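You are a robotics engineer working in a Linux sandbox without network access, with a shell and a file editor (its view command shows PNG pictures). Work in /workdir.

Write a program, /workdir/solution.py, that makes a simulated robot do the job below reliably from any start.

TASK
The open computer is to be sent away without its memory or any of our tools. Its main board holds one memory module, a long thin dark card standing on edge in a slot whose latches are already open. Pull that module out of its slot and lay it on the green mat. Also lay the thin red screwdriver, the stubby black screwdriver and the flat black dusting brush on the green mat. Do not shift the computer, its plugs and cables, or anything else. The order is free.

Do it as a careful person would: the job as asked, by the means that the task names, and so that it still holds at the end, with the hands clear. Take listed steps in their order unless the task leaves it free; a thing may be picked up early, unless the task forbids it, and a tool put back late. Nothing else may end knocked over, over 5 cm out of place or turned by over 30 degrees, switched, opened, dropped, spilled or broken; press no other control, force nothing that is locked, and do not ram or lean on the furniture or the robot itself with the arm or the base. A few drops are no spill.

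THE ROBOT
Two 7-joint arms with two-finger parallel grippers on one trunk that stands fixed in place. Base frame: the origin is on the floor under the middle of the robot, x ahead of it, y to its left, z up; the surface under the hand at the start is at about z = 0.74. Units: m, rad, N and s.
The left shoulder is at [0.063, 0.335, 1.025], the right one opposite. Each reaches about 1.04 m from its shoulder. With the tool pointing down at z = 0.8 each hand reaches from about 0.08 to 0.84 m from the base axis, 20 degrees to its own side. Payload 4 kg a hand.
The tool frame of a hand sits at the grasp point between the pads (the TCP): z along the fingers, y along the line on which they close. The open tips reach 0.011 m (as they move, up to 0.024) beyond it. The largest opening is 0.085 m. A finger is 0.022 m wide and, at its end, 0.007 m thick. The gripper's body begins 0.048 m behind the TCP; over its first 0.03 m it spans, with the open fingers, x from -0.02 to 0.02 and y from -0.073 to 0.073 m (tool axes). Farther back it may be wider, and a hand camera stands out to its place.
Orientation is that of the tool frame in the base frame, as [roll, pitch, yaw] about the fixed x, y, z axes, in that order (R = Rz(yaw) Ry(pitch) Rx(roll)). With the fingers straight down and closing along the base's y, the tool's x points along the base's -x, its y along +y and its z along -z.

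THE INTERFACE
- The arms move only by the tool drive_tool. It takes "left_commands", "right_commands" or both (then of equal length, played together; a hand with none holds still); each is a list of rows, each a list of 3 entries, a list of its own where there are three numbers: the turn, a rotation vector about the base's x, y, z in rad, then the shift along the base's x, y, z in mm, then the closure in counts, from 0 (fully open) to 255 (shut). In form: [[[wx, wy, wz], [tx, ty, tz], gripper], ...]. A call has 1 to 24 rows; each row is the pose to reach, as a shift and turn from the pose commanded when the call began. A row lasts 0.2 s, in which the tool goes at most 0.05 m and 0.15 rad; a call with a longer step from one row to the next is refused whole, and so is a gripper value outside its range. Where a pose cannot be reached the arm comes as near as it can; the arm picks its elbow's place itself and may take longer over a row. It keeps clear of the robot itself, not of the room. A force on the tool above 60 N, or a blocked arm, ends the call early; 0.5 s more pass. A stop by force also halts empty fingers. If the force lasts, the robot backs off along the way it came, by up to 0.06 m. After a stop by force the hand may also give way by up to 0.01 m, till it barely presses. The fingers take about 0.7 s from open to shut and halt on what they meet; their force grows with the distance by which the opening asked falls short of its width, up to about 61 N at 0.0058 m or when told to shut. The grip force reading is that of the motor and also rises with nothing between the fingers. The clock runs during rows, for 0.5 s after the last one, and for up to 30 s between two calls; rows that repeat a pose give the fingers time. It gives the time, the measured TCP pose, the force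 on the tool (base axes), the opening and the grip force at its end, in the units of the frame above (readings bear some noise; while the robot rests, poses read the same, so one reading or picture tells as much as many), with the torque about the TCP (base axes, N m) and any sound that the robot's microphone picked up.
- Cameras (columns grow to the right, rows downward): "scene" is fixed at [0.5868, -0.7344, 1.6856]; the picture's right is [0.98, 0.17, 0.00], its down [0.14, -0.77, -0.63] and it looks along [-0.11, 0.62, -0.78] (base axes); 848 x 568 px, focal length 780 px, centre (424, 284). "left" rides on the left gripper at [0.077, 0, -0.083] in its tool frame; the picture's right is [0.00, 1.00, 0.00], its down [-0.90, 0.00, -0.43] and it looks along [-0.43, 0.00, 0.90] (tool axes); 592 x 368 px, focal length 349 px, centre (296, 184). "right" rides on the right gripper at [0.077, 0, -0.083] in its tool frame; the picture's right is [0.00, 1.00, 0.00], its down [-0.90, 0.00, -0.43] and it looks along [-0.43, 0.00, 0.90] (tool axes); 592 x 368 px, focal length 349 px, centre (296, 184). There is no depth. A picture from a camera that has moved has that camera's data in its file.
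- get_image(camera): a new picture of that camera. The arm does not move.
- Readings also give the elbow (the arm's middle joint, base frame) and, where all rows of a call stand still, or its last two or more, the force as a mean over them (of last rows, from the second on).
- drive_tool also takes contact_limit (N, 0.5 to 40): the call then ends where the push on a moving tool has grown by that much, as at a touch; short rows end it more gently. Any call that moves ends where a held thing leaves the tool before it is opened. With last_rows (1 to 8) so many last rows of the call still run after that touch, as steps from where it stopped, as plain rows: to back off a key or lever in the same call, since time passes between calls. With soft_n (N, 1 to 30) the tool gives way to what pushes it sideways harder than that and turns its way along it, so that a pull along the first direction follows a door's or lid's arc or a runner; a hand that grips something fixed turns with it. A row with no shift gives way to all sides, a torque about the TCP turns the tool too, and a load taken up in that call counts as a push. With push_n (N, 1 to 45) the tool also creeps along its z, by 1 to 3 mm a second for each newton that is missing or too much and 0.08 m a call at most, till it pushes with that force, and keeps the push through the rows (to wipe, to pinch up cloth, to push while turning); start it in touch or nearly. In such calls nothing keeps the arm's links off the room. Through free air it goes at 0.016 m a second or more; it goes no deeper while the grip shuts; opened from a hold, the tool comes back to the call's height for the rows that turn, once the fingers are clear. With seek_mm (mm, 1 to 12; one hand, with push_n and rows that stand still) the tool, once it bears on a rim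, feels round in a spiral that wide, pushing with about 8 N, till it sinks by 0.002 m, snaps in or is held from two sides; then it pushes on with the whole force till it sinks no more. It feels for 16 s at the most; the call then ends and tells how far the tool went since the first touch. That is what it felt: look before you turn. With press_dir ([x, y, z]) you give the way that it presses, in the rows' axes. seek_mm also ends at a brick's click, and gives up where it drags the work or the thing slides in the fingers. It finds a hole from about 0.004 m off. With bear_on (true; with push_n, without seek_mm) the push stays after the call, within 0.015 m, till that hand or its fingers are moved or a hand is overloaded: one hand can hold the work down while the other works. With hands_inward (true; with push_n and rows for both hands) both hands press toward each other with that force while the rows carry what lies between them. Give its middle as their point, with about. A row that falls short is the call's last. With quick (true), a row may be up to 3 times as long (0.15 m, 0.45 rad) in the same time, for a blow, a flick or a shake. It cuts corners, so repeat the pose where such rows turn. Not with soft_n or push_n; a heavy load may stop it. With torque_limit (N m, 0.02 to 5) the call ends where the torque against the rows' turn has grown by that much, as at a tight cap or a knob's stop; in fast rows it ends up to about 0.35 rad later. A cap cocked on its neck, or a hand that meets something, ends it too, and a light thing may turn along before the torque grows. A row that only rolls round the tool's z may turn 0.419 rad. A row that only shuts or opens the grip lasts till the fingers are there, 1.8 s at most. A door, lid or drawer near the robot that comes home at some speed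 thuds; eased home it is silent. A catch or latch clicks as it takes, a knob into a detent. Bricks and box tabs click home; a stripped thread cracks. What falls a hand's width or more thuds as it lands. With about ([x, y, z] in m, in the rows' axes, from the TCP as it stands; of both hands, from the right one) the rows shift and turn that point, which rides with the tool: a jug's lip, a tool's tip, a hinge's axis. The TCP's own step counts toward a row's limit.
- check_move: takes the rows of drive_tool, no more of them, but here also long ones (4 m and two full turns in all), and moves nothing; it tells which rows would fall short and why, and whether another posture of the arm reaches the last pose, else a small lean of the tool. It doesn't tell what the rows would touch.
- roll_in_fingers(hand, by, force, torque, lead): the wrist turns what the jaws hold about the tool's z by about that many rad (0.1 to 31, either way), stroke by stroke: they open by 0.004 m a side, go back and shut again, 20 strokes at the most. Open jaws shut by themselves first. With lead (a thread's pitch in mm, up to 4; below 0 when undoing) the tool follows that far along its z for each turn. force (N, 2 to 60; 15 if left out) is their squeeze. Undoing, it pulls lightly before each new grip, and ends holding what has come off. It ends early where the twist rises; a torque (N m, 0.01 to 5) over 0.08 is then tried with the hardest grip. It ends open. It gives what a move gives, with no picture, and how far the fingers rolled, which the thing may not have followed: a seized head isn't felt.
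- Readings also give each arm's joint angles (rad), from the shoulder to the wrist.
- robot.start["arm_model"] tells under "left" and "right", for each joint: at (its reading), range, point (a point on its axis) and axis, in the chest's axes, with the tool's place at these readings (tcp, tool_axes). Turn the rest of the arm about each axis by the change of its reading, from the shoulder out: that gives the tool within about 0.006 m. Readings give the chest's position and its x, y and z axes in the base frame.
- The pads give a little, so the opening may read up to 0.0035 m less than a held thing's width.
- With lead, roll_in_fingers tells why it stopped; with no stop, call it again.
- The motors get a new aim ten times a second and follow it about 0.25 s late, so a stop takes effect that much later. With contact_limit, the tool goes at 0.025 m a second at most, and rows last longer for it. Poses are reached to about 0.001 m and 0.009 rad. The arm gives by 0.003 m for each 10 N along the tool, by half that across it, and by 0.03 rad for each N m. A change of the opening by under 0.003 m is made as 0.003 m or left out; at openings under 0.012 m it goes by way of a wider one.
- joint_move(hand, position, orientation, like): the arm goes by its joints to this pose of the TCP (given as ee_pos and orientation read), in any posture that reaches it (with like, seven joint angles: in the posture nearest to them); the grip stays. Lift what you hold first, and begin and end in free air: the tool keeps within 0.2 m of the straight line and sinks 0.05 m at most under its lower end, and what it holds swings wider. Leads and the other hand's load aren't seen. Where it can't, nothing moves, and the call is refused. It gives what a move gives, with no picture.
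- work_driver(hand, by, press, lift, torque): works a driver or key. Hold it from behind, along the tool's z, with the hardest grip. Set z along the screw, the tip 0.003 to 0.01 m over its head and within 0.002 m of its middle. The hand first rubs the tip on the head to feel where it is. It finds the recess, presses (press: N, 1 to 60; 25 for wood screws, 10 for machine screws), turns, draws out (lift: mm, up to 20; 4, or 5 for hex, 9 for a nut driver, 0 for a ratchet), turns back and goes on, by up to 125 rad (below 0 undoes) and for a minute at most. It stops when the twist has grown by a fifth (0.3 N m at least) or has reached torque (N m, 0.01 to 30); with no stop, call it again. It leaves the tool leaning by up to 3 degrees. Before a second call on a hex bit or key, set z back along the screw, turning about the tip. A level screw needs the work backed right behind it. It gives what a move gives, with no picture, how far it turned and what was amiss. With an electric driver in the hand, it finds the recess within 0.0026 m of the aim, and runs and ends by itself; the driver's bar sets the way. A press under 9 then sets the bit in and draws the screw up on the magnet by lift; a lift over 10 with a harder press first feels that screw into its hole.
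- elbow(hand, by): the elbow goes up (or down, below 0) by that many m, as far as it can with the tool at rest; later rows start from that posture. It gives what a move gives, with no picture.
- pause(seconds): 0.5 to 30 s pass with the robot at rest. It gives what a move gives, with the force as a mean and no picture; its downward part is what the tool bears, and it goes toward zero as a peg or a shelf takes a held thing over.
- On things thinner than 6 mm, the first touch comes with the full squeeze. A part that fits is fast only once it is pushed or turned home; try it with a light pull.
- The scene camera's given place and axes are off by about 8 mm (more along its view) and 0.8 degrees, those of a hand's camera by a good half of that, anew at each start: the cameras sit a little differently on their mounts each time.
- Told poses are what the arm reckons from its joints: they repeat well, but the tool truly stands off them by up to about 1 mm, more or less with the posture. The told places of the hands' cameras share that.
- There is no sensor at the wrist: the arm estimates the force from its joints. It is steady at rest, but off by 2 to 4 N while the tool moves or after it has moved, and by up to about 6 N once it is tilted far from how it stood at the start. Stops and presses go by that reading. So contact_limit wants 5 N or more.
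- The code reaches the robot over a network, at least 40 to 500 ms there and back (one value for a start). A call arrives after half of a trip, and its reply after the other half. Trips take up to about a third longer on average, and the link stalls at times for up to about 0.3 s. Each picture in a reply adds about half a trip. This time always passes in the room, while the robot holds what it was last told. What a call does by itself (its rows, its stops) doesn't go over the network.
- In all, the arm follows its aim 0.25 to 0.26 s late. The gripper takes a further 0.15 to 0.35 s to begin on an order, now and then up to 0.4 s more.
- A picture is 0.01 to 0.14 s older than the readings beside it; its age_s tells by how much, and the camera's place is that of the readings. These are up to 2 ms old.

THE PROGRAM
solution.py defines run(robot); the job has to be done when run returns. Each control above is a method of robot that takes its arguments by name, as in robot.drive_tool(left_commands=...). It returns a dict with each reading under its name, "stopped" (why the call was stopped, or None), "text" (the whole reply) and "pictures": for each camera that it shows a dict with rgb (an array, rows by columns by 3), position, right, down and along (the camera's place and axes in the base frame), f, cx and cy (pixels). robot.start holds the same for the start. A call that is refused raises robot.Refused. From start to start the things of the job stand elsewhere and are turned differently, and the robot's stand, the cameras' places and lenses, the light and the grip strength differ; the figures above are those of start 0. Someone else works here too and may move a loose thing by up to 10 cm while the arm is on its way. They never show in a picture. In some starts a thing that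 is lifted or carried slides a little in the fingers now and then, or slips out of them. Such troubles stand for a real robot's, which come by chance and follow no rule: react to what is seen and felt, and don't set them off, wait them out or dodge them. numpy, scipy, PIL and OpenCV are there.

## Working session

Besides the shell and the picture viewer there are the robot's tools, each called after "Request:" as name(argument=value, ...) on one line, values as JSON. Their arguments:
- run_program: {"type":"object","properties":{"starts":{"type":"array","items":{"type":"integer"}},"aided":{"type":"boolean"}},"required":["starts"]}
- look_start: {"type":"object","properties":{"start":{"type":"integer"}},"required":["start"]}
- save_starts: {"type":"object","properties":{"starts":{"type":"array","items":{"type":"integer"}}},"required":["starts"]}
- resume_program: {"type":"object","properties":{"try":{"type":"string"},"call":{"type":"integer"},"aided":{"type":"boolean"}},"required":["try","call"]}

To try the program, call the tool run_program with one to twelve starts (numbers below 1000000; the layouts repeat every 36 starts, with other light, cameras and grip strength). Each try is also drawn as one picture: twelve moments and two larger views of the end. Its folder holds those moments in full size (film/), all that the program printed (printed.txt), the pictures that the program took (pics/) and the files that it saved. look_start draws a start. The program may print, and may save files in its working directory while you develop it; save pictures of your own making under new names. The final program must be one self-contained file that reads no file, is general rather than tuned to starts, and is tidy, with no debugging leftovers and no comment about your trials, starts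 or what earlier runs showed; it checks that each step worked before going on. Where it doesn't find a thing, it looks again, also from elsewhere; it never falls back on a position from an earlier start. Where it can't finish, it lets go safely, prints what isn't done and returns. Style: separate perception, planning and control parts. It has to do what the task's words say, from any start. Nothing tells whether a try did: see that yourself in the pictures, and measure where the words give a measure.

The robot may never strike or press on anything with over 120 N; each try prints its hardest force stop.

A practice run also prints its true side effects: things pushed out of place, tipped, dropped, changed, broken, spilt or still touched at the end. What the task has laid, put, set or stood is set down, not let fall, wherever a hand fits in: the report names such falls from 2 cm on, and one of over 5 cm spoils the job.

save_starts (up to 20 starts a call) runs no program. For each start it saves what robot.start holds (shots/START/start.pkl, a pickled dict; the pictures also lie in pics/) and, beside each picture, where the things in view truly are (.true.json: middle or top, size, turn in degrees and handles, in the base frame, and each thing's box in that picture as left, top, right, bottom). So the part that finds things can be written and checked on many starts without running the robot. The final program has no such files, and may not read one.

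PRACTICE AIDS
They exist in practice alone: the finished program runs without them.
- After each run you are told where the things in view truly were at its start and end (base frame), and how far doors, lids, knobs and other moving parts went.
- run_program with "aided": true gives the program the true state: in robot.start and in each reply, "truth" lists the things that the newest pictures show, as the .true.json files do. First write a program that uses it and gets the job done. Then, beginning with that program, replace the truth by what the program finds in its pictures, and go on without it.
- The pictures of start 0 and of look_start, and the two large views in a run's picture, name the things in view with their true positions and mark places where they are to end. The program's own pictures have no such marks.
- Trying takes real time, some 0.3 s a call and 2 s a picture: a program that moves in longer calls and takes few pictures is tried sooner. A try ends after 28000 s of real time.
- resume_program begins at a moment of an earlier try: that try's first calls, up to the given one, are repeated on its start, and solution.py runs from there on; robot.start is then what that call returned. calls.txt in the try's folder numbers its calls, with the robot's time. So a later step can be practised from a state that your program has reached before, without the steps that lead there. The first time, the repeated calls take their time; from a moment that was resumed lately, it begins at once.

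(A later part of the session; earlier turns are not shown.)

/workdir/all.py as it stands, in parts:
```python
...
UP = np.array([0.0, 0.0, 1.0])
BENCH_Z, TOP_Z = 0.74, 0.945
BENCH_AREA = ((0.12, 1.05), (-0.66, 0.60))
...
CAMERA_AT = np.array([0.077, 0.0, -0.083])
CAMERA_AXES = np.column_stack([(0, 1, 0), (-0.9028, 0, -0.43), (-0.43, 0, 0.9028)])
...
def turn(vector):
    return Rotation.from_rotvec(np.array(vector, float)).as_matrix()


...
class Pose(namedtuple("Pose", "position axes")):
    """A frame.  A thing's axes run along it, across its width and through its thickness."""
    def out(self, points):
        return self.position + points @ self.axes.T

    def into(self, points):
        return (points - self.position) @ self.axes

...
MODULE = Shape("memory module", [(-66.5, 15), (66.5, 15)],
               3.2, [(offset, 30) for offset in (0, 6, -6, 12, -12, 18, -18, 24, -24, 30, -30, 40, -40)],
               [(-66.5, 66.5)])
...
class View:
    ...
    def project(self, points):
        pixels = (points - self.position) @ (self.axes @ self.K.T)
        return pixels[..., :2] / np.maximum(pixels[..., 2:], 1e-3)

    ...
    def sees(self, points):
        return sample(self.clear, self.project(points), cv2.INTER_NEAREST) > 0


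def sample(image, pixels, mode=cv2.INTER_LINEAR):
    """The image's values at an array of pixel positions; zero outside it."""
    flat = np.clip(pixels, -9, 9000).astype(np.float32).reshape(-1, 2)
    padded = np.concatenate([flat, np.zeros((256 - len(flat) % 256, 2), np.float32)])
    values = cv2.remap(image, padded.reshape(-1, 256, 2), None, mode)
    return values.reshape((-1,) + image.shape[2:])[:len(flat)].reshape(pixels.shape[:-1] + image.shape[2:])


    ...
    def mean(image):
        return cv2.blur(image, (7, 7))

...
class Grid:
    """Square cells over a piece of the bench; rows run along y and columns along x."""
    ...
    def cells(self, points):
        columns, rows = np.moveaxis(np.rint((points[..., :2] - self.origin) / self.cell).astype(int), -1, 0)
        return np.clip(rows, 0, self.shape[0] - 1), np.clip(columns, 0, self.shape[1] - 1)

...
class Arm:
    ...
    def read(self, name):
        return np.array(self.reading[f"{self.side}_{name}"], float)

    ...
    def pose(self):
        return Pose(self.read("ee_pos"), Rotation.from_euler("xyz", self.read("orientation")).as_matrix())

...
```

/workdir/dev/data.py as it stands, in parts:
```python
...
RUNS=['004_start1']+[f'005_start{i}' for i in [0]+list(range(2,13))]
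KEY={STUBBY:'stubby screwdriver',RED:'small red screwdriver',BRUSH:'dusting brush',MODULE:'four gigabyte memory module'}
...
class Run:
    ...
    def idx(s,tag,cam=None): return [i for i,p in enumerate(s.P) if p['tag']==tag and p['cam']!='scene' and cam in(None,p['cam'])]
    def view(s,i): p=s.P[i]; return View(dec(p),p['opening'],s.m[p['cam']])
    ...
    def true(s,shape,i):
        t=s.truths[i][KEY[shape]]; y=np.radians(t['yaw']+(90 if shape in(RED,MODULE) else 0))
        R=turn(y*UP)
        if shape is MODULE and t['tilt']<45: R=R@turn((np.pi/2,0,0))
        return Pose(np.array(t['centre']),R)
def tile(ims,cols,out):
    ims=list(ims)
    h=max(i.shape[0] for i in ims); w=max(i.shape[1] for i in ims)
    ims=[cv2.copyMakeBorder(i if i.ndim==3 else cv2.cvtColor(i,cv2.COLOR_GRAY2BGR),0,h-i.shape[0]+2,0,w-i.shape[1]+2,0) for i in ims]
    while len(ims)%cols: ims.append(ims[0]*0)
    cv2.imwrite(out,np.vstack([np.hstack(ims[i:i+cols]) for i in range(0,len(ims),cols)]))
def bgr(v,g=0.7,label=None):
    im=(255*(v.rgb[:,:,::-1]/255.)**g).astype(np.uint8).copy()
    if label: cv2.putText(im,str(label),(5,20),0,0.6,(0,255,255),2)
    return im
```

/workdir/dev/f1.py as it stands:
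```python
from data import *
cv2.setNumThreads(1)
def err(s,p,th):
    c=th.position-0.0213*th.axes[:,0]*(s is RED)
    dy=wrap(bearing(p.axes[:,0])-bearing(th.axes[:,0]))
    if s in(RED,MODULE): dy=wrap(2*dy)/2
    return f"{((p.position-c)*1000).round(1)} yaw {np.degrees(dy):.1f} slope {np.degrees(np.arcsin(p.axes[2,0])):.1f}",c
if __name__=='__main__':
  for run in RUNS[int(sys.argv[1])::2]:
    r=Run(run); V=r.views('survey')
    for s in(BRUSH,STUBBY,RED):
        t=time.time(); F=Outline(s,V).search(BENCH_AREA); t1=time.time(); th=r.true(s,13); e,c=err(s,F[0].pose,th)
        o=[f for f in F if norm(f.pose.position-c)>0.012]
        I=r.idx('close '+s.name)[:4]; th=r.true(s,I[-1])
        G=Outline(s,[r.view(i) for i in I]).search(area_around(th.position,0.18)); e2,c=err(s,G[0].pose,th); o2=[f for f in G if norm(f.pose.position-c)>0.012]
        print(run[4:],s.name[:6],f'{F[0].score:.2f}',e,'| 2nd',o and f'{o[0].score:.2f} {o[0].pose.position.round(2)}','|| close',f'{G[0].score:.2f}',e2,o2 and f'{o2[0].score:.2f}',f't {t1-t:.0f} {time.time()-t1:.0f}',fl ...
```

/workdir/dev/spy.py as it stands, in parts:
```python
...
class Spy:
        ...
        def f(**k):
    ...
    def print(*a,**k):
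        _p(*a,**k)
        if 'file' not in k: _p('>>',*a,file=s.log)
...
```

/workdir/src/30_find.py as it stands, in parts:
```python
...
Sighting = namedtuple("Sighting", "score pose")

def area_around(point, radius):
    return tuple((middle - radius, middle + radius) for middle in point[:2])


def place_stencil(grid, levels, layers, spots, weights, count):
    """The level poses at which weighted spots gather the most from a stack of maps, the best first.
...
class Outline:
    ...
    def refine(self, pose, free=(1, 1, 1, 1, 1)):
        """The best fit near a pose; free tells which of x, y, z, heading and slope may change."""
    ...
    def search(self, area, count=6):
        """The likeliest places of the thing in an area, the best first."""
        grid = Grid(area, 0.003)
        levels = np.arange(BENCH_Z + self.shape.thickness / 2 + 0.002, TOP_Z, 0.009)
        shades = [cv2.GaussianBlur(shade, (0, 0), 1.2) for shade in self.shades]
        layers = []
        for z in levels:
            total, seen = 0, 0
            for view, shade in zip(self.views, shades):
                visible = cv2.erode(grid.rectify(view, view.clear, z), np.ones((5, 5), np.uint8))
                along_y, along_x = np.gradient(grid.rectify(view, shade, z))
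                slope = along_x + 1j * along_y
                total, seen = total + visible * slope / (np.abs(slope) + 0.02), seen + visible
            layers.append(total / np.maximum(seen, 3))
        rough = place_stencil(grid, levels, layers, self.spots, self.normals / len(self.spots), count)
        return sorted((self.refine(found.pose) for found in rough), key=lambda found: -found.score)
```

View /workdir/dev/a.png

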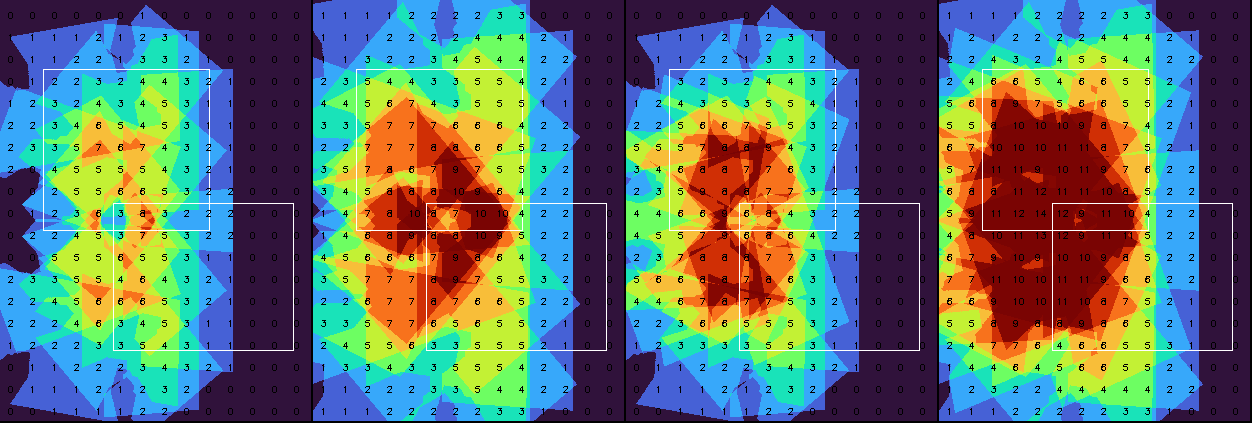

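```bash
cd /workdir && cat >> src/30_find.py <<'EOF'
def standing_cards(cloud, area, count=6):
    """Memory modules on edge, the likeliest first: thin level ridges of that length, free on all sides."""
    grid, half = Grid(area, 0.002), MODULE.stations[-1]
    tops = np.zeros(grid.shape)
    np.maximum.at(tops, grid.cells(cloud), cloud[:, 2])
    levels = np.arange(BENCH_Z + 0.03, BENCH_Z + 0.09, 0.003)
    line, ends = np.linspace(-half, half, 60), np.outer((1, -1), half + np.linspace(0.006, 0.03, 10)).ravel()
    spots = np.concatenate([line, line + 0.009j, line - 0.009j, ends])
    weights = np.repeat([1 / 60, -0.7 / 60, -0.7 / 20], [60, 120, 20])
    rough = place_stencil(grid, levels, [np.abs(tops - z) < 0.004 for z in levels], spots, weights, count)
    return sorted((fit_card(cloud, found.pose) for found in rough), key=lambda found: -found.score)


def fit_card(cloud, ridge):
    """Fit a standing module's top edge to the cloud, from a rough pose of that edge."""
    half, height = MODULE.stations[-1], 2 * MODULE.half_widths[0]
    cloud = cloud[norm(cloud[:, :2] - ridge.position[:2], axis=1) < half + 0.05]

    def within(along, across, up):
        points = ridge.into(cloud)
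        low, high = np.array([along, across, up]).T
        return points[((points > low) & (points < high)).all(axis=1)]

    def covered(along, across, up):
        bins = round((along[1] - along[0]) / 0.004)
        return (np.histogram(within(along, across, up)[:, 0], bins, along)[0] > 2).mean()

    length, top = (-half, half), (-0.004, 0.004)
    for _ in range(4):
        edge = within((-half - 0.008, half + 0.008), (-0.006, 0.006), top)
        if len(edge) < 50:
            return Sighting(0.0, ridge)
        middle = np.percentile(edge[:, 0], (0.5, 99.5)).mean()
        slope, offset = np.polyfit(edge[:, 0] - middle, edge[:, 1], 1)
        ridge = Pose(ridge.out(np.array([middle, offset, np.median(edge[:, 2])])), ridge.axes @ turn(slope * UP))
    beside = max(covered(length, across, (-0.004, 0.02)) for across in ((0.007, 0.009), (-0.009, -0.007)))
    beyond = max(covered((end - 0.012, end + 0.012), top, top) for end in (half + 0.018, -half - 0.018))
    ground = covered(length, (-0.03, 0.03), (-height - 0.015, -height + 0.01))
    score = min(covered(length, (-0.002, 0.002), top), 2 * ground) - 0.5 * (beside + beyond)
    return Sighting(score, Pose(ridge.position - height / 2 * UP, ridge.axes @ turn((np.pi / 2, 0, 0))))


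EOF
cd dev; cat > f2.py <<'EOF'
from f1 import *
for run in RUNS[int(sys.argv[1])::2]:
    r=Run(run); C=pickle.load(open(f'/workdir/runs/{run}/clouds.pkl','rb')); th=r.true(MODULE,r.idx('close '+MODULE.name)[0]); s=MODULE
    t=time.time(); F=standing_cards(C['survey'].astype(float),BENCH_AREA); t1=time.time()
    G=standing_cards(C[MODULE.name].astype(float),area_around(th.position,0.18))
    e,c=err(s,F[0].pose,th); o=[f for f in F if norm(f.pose.position-c)>0.012]; e2,c=err(s,G[0].pose,th); o2=[f for f in G if norm(f.pose.position-c)>0.012]
    print(run[4:],f'{F[0].score:.2f}',e,'| 2nd',o and f'{o[0].score:.2f} {o[0].pose.position.round(2)}','|| close',f'{G[0].score:.2f}',e2,o2 and f'{o2[0].score:.2f}',f't {t1-t:.0f} {time.time()-t1:.0f}',flush=True)
EOF
export OMP_NUM_THREADS=1; (python f2.py 0 > o0 & python f2.py 1 >o1; wait); cat o0 o1
```

```text
start1 0.89 [-1.7  4.1  0.6] yaw -0.6 slope 0.0 | 2nd 0.61 [ 0.39 -0.21  0.79] || close 0.72 [-1.2  4.1  1. ] yaw -0.1 slope 0.0 0.55 t 37 5
start2 0.92 [-0.4  3.4 -0.5] yaw -0.2 slope 0.0 | 2nd 0.53 [ 0.5  -0.15  0.78] || close 0.77 [0.1 7.4 0.7] yaw 0.0 slope 0.0 0.59 t 35 6
start4 0.87 [-0.4  3.8  1.4] yaw -0.3 slope 0.0 | 2nd 0.59 [ 0.39 -0.21  0.79] || close 0.61 [-0.7  7.3 -0.1] yaw 0.0 slope 0.0 0.58 t 35 5
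start6 0.94 [-1.4  2.2  1.5] yaw -0.2 slope 0.0 | 2nd 0.73 [ 0.55 -0.15  0.78] || close 0.97 [-0.4  5.5  0.7] yaw -0.1 slope 0.0 0.39 t 37 5
start8 0.67 [0.3 5.6 1.2] yaw 0.3 slope 0.0 | 2nd 0.64 [ 0.55 -0.15  0.78] || close 0.75 [0.7 7.  1.2] yaw 0.0 slope 0.0 0.62 t 34 5
start10 0.94 [-1.7  3.   2. ] yaw -0.4 slope 0.0 | 2nd 0.56 [ 0.39 -0.21  0.78] || close 0.69 [-0.8  6.1  1.2] yaw -0.1 slope 0.0 0.59 t 37 5
start12 0.94 [-0.6  2.8  1.3] yaw -0.1 slope 0.0 | 2nd 0.61 [ 0.5  -0.1   0.78] || close 0.69 [-0.8  6.9 -1.1] yaw -0.0 slope 0.0 0.59 t 36 5
start0 0.66 [34.9 63.9  9.6] yaw 33.2 slope 0.0 | 2nd 0.66 [ 0.55 -0.2   0.78] || close 0.73 [-0.7  3.2  1.3] yaw -0.1 slope 0.0 0.67 t 37 5
start3 0.94 [0.9 3.6 1.8] yaw -0.2 slope 0.0 | 2nd 0.64 [ 0.35 -0.21  0.79] || close 1.00 [1.5 5.6 2.5] yaw 0.0 slope 0.0 0.51 t 34 5
start5 0.71 [-1.6  1.2  0.9] yaw -0.2 slope 0.0 | 2nd 0.27 [ 0.51 -0.17  0.77] || close 0.73 [-0.7  3.1  0.6] yaw -0.2 slope 0.0 0.57 t 37 5
start7 0.86 [-2.7  3.7  1.4] yaw -0.5 slope 0.0 | 2nd -0.26 [ 0.39 -0.31  0.75] || close 1.00 [-2.2  4.9  0.4] yaw 0.0 slope 0.0 0.62 t 36 5
start9 0.88 [-0.2  0.8  1.2] yaw -0.4 slope 0.0 | 2nd 0.59 [ 0.34 -0.21  0.79] || close 0.83 [0.1 3.  1.7] yaw -0.0 slope 0.0 0.67 t 33 5
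start11 0.88 [37.1 65.8  8.2] yaw 32.5 slope 0.0 | 2nd 0.88 [ 0.5  -0.15  0.78] || close 0.62 [-0.4  6.9  1.1] yaw 0.1 slope 0.0 0.56 t 37 5
```

```bash
cd /workdir/dev && cat > v6.py <<'EOF'
from data import *
ims=[]
for run in ['005_start4','005_start11','005_start0']:
    s=MODULE; r=Run(run); I=r.idx('close '+s.name)[:4]; th=r.true(s,I[0]); c0=th.position+0.015*UP
    a,c=np.meshgrid(np.arange(-0.1,0.1,0.00025),np.arange(-0.025,0.025,0.00025))
    pts=c0+np.stack([c,a,a*0],-1)
    im=np.mean([sample(r.view(i).rgb.astype(np.float32),r.view(i).project(pts),cv2.INTER_CUBIC) for i in I],0)
    im=(255*(np.clip(im[:,:,::-1]*2,0,255)/255)**0.7).astype(np.uint8).copy()
    p=pickle.load(open(f'/workdir/runs/{run}/clouds.pkl','rb'))[s.name]-c0; p=p[(abs(p[:,0])<0.025)&(abs(p[:,1])<0.1)&(abs(p[:,2])<0.008)]
    h=im*0; col=cv2.applyColorMap(((p[:,2]/0.016+.5)*255).astype(np.uint8),cv2.COLORMAP_TURBO)[:,0]
    for q,k in zip(p,col): cv2.circle(h,(int(400+q[1]*4000),int(100+q[0]*4000)),1,k.tolist(),-1)
    for x in(im,h):
        for e in(-266,266): cv2.line(x,(400+e,60),(400+e,75),(0,0,255),1)
    ims+=[im,h]
tile(ims,2,'a.png')
EOF
python v6.py
```

```text
(no output)
```

View /workdir/dev/a.png

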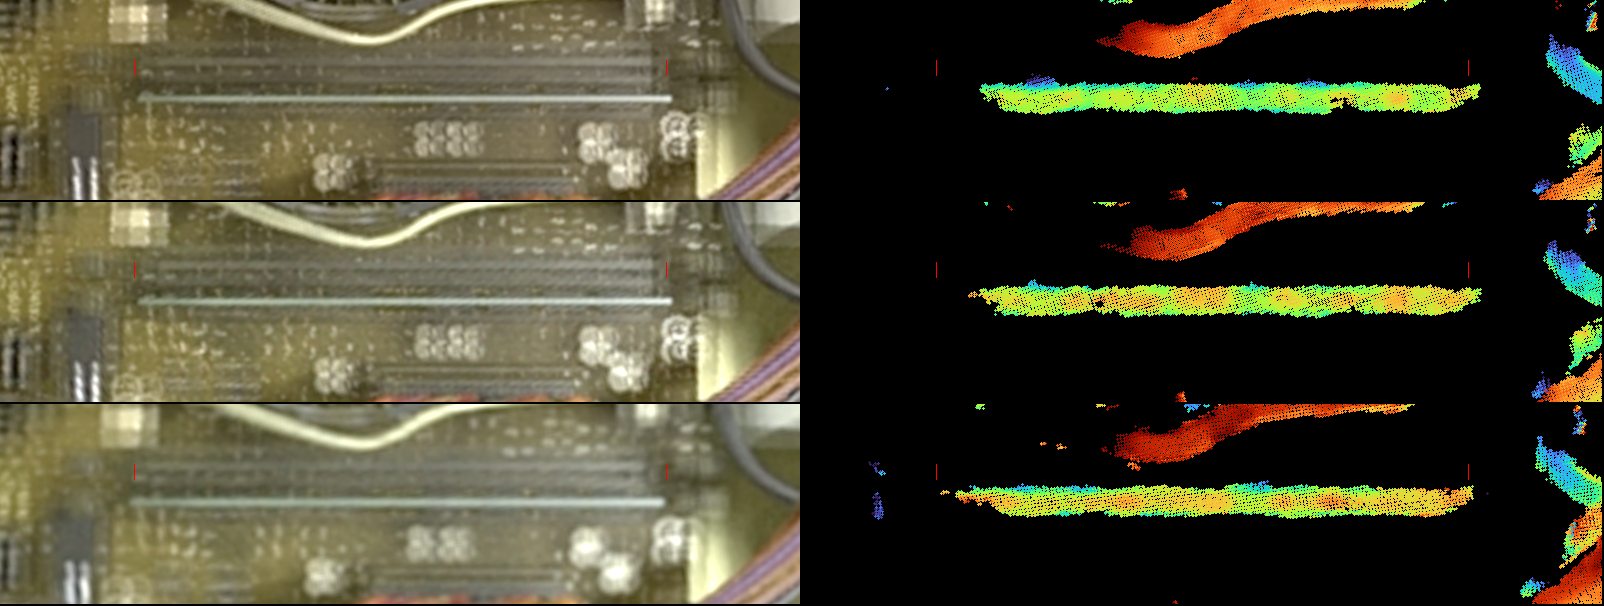

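```bash
cd /workdir && python - <<'EOF'
s=open('src/30_find.py').read()
s=s[:s.index('def standing_cards')]+'''def standing_modules(cloud, views, area, count=6):
    """Memory modules on edge, the likeliest first: thin level ridges a little above the bench."""
    grid = Grid(area, 0.003)
    tops = np.zeros(grid.shape)
    np.maximum.at(tops, grid.cells(cloud), cloud[:, 2])
    levels = np.arange(BENCH_Z + 0.03, BENCH_Z + 0.08, 0.003)
    line = np.linspace(*MODULE.stations, 45)
    spots = np.concatenate([line, line + 0.009j, line - 0.009j])
    weights = np.repeat([1, -0.6, -0.6], len(line)) / len(line)
    rough = place_stencil(grid, levels, [np.abs(tops - z) < 0.003 for z in levels], spots, weights, count)
    return ranked(fit_top_edge(views, fit_ridge(cloud, found.pose)) for found in rough)


def fit_ridge(cloud, ridge):
    """The pose of a level ridge of the module's length, drawn onto the cloud's points near it."""
    for _ in range(3):
        points = ridge.into(cloud)
        along, across, up = points[(np.abs(points) < (MODULE.stations[-1], 0.006, 0.004)).all(axis=1)].T
        if len(along) > 30:
            slope, offset = np.polyfit(along, across, 1)
            ridge = Pose(ridge.out(np.array([0, offset, np.median(up)])), ridge.axes @ turn(slope * UP))
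    return ridge


def fit_top_edge(views, ridge):
    """The module whose top edge, a fine light line of just its length, runs closest along a ridge."""
    along, across = np.meshgrid(np.arange(-0.11, 0.11, 0.001), np.arange(-0.004, 0.004, 0.00025))
    points = ridge.out(np.stack([along, across, np.zeros_like(along)], axis=-1))
    seen = np.array([view.sees(points).all(axis=0) for view in views])
    strips = np.array([sample(view.grey, view.project(points)) for view in views])
    strip = (strips * seen[:, None]).sum(axis=0) / np.maximum(seen.sum(axis=0), 3)
    lighter = np.maximum(strip[8:-8] - np.maximum(strip[:-16], strip[16:]), 0)
    length = round(2000 * MODULE.stations[-1])
    pattern = np.repeat([-0.5 / 12, 1 / length, -0.5 / 12], [12, length, 12])
    scores = ndimage.correlate1d(lighter / (lighter + 0.01), pattern, mode="constant")
    best = np.unravel_index(scores.argmax(), scores.shape)
    middle = points[8:-8][best] - MODULE.half_widths[0] * UP
    return Sighting(scores[best], Pose(middle, ridge.axes @ turn((np.pi / 2, 0, 0))))


'''
s=s.replace('''def area_around''','''def ranked(sightings):
    return sorted(sightings, key=lambda sighting: -sighting.score)


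def area_around''').replace("return sorted((self.refine(found.pose) for found in rough), key=lambda found: -found.score)","return ranked(self.refine(found.pose) for found in rough)")
open('src/30_find.py','w').write(s)
EOF
cd dev; sed -i "s/standing_cards(C\['survey'\].astype(float),/standing_modules(C['survey'].astype(float),r.views('survey'),/; s/standing_cards(C\[MODULE.name\].astype(float),/standing_modules(C[MODULE.name].astype(float),r.views('close '+s.name)[:4],/" f2.py
export OMP_NUM_THREADS=1; (python f2.py 0 > o0 & python f2.py 1 >o1; wait); cat o0 o1
```

```text
start1 0.73 [-1.  -2.   0.6] yaw -0.6 slope 0.0 | 2nd 0.59 [ 0.39 -0.22  0.79] || close 0.69 [-0.4  1.   1. ] yaw -0.1 slope 0.0 0.56 t 6 1
start2 0.71 [ 0.6 -0.  -0.5] yaw -0.2 slope 0.0 | 2nd 0.44 [ 0.4  -0.19  0.79] || close 0.74 [0.1 2.  0.7] yaw 0.0 slope 0.0 0.37 t 6 1
start4 0.73 [-0.1 -0.   1.4] yaw -0.3 slope 0.0 | 2nd 0.55 [ 0.39 -0.22  0.79] || close 0.81 [-0.4 -2.9 -0.2] yaw 0.9 slope 0.0 0.38 t 6 1
start6 0.78 [-0.6 -0.   1.5] yaw -0.2 slope 0.0 | 2nd 0.35 [ 0.43 -0.31  0.75] || close 0.78 [ -0.3 -12.9   0.7] yaw 0.7 slope 0.0 0.78 t 6 1
start8 0.85 [1.4 2.  1.2] yaw 0.3 slope 0.0 | 2nd 0.43 [ 0.45 -0.21  0.79] || close 0.72 [1.5 2.  1.2] yaw 0.0 slope 0.0 0.48 t 5 1
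start10 0.83 [-0.9  3.   2. ] yaw -0.4 slope 0.0 | 2nd 0.32 [ 0.33 -0.31  0.75] || close 0.77 [-0.1  1.   1.2] yaw -0.1 slope 0.0 0.38 t 5 1
start12 0.68 [-0.6  1.   1.3] yaw -0.1 slope 0.0 | 2nd 0.56 [ 0.39 -0.26  0.75] || close 0.81 [-0.3  2.  -1.1] yaw -0.0 slope 0.0 0.37 t 5 1
start0 0.58 [-0.6 -9.   0.5] yaw 1.1 slope 0.0 | 2nd [] || close 0.78 [-1.   0.   1.3] yaw -0.1 slope 0.0 0.39 t 6 1
start3 0.76 [1.1 2.  1.8] yaw -0.2 slope 0.0 | 2nd 0.36 [ 0.31 -0.31  0.75] || close 0.79 [2.2 1.  2.5] yaw 0.0 slope 0.0 0.32 t 6 1
start5 0.82 [-0.1 -1.   0.9] yaw -0.2 slope 0.0 | 2nd 0.30 [ 0.44 -0.31  0.75] || close 0.82 [-1.   0.   0.6] yaw -0.2 slope 0.0 0.50 t 6 1
start7 0.72 [-1.5 -2.   1.4] yaw -0.5 slope 0.0 | 2nd 0.31 [ 0.39 -0.31  0.75] || close 0.80 [-1.2 -0.   0.4] yaw 0.0 slope 0.0 0.46 t 6 1
start9 0.81 [0.3 1.  1.2] yaw -0.4 slope 0.0 | 2nd 0.54 [ 0.34 -0.2   0.79] || close 0.68 [ 1.1 -0.   1.7] yaw -0.0 slope 0.0 0.35 t 6 1
start11 0.73 [ 0.1 -0.  -0.1] yaw -0.4 slope 0.0 | 2nd 0.58 [ 0.39 -0.22  0.79] || close 0.80 [-0.2  2.   1.1] yaw 0.1 slope 0.0 0.42 t 5 1
```

```bash
cd /workdir && python - <<'EOF'
s=open('src/30_find.py').read()
s=s[:s.index('    return ranked(fit_top_edge(')]+'''    return ranked(fit_module(cloud, views, found.pose) for found in rough)


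def fit_module(cloud, views, edge):
    """A standing module from a rough pose of its top edge, which cloud and pictures both have to bear out."""
    cloud = cloud[norm(cloud - edge.position, axis=1) < 0.15]
    for _ in range(3):
        ridge = fit_ridge(cloud, edge)
        clarity, edge = fit_light_line(views, ridge.pose)
    upright = edge.axes @ turn((np.pi / 2, 0, 0))
    return Sighting(clarity * ridge.score, Pose(edge.position - MODULE.half_widths[0] * UP, upright))


def fit_ridge(cloud, edge):
    """Draw a level edge onto the points near it; the score is the share of it that they follow closely."""
    half, share = MODULE.stations[-1] - 0.01, 0.0
    for _ in range(3):
        points = edge.into(cloud)
        along, across, up = points[(np.abs(points) < (half, 0.007, 0.004)).all(axis=1)].T
        if len(along) > 30:
            slope, offset = np.polyfit(along, across, 1)
            edge = Pose(edge.out(np.array([0, offset, np.median(up)])), edge.axes @ turn(slope * UP))
            counts, *sums = (np.histogram(along, 20, (-half, half), weights=w)[0] for w in (None, across, up))
            share = (np.hypot(*sums) < 0.002 * counts).mean()
    return Sighting(share, edge)


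def fit_light_line(views, edge):
    """Shift an edge onto the fine light line of the module's length that the views show closest to it."""
    along, across = np.meshgrid(np.arange(-0.11, 0.11, 0.001), np.arange(-0.004, 0.004, 0.00025))
    points = edge.out(np.stack([along, across, np.zeros_like(along)], axis=-1))
    seen = np.array([view.sees(points).all(axis=0) for view in views])
    strips = np.array([sample(view.grey, view.project(points)) for view in views])
    strip = (strips * seen[:, None]).sum(axis=0) / np.maximum(seen.sum(axis=0), 3)
    lighter = np.maximum(strip[8:-8] - np.maximum(strip[:-16], strip[16:]), 0)
    length = round(2000 * MODULE.stations[-1])
    pattern = np.repeat([-0.5 / 12, 1 / length, -0.5 / 12], [12, length, 12])
    scores = ndimage.correlate1d(lighter / (lighter + 0.01), pattern, mode="constant")
    best = np.unravel_index(scores.argmax(), scores.shape)
    return Sighting(scores[best], Pose(points[8:-8][best], edge.axes))


'''
open('src/30_find.py','w').write(s)
EOF
cd dev; export OMP_NUM_THREADS=1; (python f2.py 0 > o0 & python f2.py 1 >o1; wait); cat o0 o1 | sed 's/slope 0.0//g'
cat > f3.py <<'EOF'
from f1 import *
ims=[]
for run in RUNS[:4]:
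    r=Run(run)
    for s in KEY:
        I=r.idx('pick '+s.name); ims+=[bgr(r.view(I[0 if run in RUNS[:2] else 1]))]
tile([cv2.resize(i,None,fx=0.7,fy=0.7,interpolation=cv2.INTER_AREA) for i in ims],4,'a.png')
EOF
python f3.py
```

```text
start1 0.73 [ -1.2 -17.    0.6] yaw -0.8  | 2nd 0.73 [ 0.46 -0.23  0.77] || close 0.68 [-0.4  1.   0.9] yaw -0.1  0.26 t 6 1
start2 0.71 [ 0.6 -1.  -0.5] yaw -0.2  | 2nd 0.31 [ 0.39 -0.19  0.79] || close 0.74 [0.2 2.  0.7] yaw 0.1  0.17 t 6 1
start4 0.72 [-0.3  2.   1.4] yaw -0.4  | 2nd 0.42 [ 0.39 -0.22  0.79] || close 0.76 [ 0.1  2.  -0.2] yaw -0.0  0.22 t 6 1
start6 0.77 [-0.6 -0.   1.5] yaw -0.2  | 2nd 0.21 [ 0.45 -0.31  0.75] || close 0.72 [-0.1  1.   0.7] yaw -0.1  0.26 t 6 1
start8 0.84 [1.4 2.  1.3] yaw 0.2  | 2nd 0.28 [ 0.45 -0.2   0.79] || close 0.71 [1.5 2.  1.1] yaw -0.0  0.31 t 6 1
start10 0.82 [-1.  2.  2.] yaw -0.4  | 2nd 0.21 [ 0.35 -0.31  0.75] || close 0.76 [-0.   1.   1.1] yaw -0.2  0.22 t 6 1
start12 0.64 [-0.1 -0.   1.3] yaw -0.3  | 2nd 0.43 [ 0.38 -0.26  0.75] || close 0.81 [-0.3  2.  -1.2] yaw -0.0  0.21 t 6 1
start0 0.46 [-0.6 -8.   0.5] yaw 1.0  | 2nd 0.20 [ 0.51 -0.33  0.77] || close 0.77 [-0.9  0.   1.2] yaw -0.1  0.14 t 6 1
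start3 0.74 [1.1 2.  1.9] yaw -0.1  | 2nd 0.29 [ 0.31 -0.31  0.75] || close 0.80 [2.3 1.  2.5] yaw 0.0  0.14 t 6 1
start5 0.82 [-0.1 -1.   0.9] yaw -0.2  | 2nd 0.37 [ 0.43 -0.31  0.75] || close 0.84 [-1.2  0.   0.6] yaw -0.1  0.18 t 6 2
start7 0.72 [-1.5 -2.   1.3] yaw -0.5  | 2nd 0.32 [ 0.39 -0.31  0.75] || close 0.81 [-1.2  0.   0.4] yaw 0.0  0.20 t 6 1
start9 0.81 [0.3 1.  1.2] yaw -0.4  | 2nd 0.39 [ 0.34 -0.2   0.79] || close 0.67 [1.1 0.  1.7] yaw 0.0  0.15 t 6 1
start11 0.73 [ 0.1 -0.  -0.1] yaw -0.3  | 2nd 0.40 [ 0.39 -0.22  0.79] || close 0.81 [-0.2  2.   1. ] yaw 0.1  0.09 t 5 1
```

View /workdir/dev/a.png

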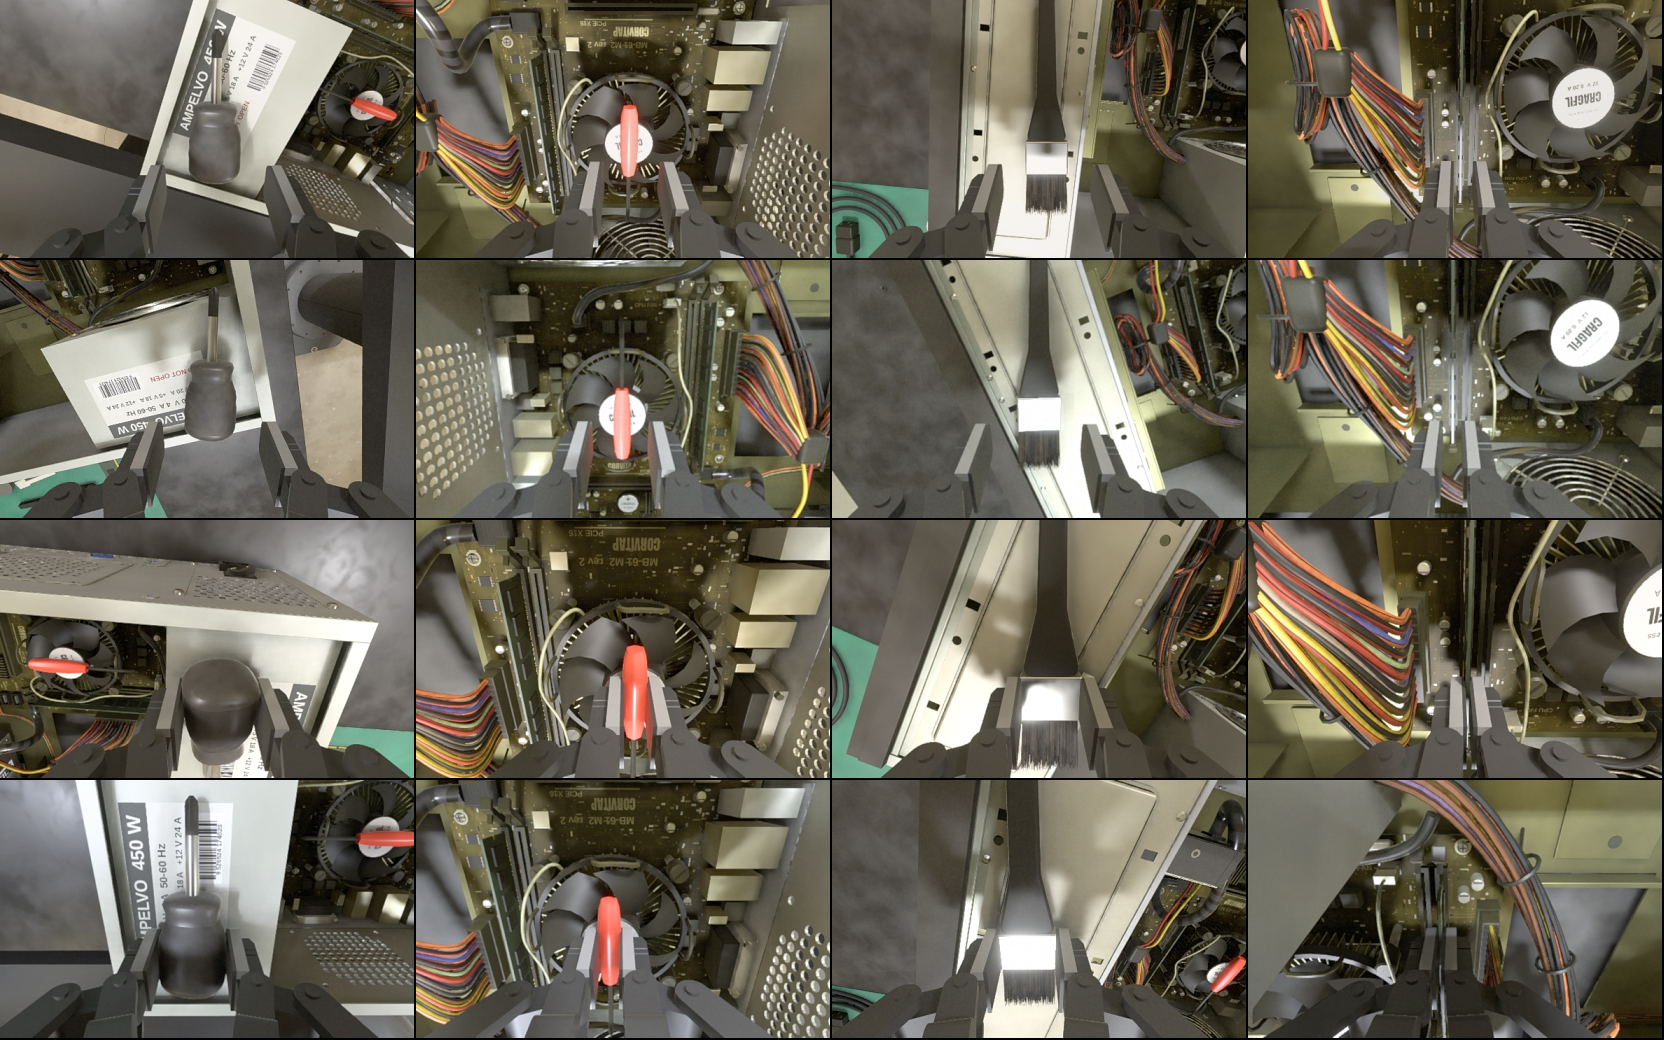

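```bash
cd /workdir/dev && cat > f4.py <<'EOF'
from f1 import *
for run in (sys.argv[1:] or RUNS):
    r=Run(run)
    for s in KEY:
        L=[]
        for i in r.idx('pick '+s.name):
            p=r.P[i]
            if not any(t['name']==KEY[s] for t in p['truth']): continue
            if abs(p['opening']-(0.0032 if s is MODULE else s.grips[0,1]))>0.003: continue
            A=np.column_stack([p['right'],p['down'],p['along']])@CAMERA_AXES.T; H=Pose(np.array(p['position'])-A@CAMERA_AT,A); t=r.truths[i][KEY[s]]
            L.append((i,H.into(np.array(t['centre']))*1000,t['tilt'],round(1000*(t['foot_top_z'][1]-t['foot_top_z'][0]))))
        if L and np.ptp([l[1] for l in L],axis=0).max()>2.6: print(run,s.name[:6],L[0][1].round(),' '.join(f'{i}:{(x-L[0][1]).round().astype(int)} t{t} h{h}' for i,x,t,h in L))
EOF
python f4.py
```

```text
004_start1 memory [31. -1. 29.] 59:[0 0 0] t0 h30 60:[ 0  0 -1] t0 h31 61:[0 0 0] t0 h30 62:[-1  0  1] t45 h27 63:[-1  0  2] t45 h28 64:[-1  0  1] t45 h27
005_start3 dustin [30.  2. 17.] 20:[0 0 0] t0 h9 21:[0 0 1] t0 h9 22:[0 0 0] t0 h8 23:[0 0 3] t3 h17 24:[1 1 4] t3 h16 25:[1 0 3] t2 h14
005_start6 thin r [-17.  -1.  19.] 46:[0 0 0] t0 h11 47:[-1  0  0] t0 h11 48:[0 0 0] t0 h11 49:[ 0  0 -2] t32 h19 50:[ 0  0 -3] t32 h19 51:[ 0  0 -3] t32 h18
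005_start7 memory [30. -1. 25.] 59:[0 0 0] t0 h30 60:[-1  0  0] t0 h30 61:[ 0  0 -1] t0 h30 62:[0 0 3] t45 h31 63:[-1  0  4] t45 h31 64:[-1  0  3] t45 h30
005_start11 thin r [-19.  -0.  19.] 46:[0 0 0] t0 h11 47:[0 0 0] t0 h11 48:[ 0 -1  0] t0 h11 49:[ 0  0 -2] t34 h18 50:[ 0  0 -2] t33 h19 51:[ 0 -1 -1] t31 h20
005_start11 dustin [-29.   2.  26.] 20:[0 0 0] t0 h9 21:[ 0 -1  1] t0 h8 22:[-1  0  0] t0 h8 23:[ 1 -1  8] t4 h19 24:[1 0 8] t4 h19 25:[1 0 5] t0 h8
005_start11 memory [42. -1. 25.] 59:[0 0 0] t0 h30 60:[ 0 -1  0] t0 h30 61:[-1  0 -1] t0 h30 62:[-1  0 -2] t45 h25 63:[-1  0  2] t45 h30 64:[-1  0  2] t45 h29
```

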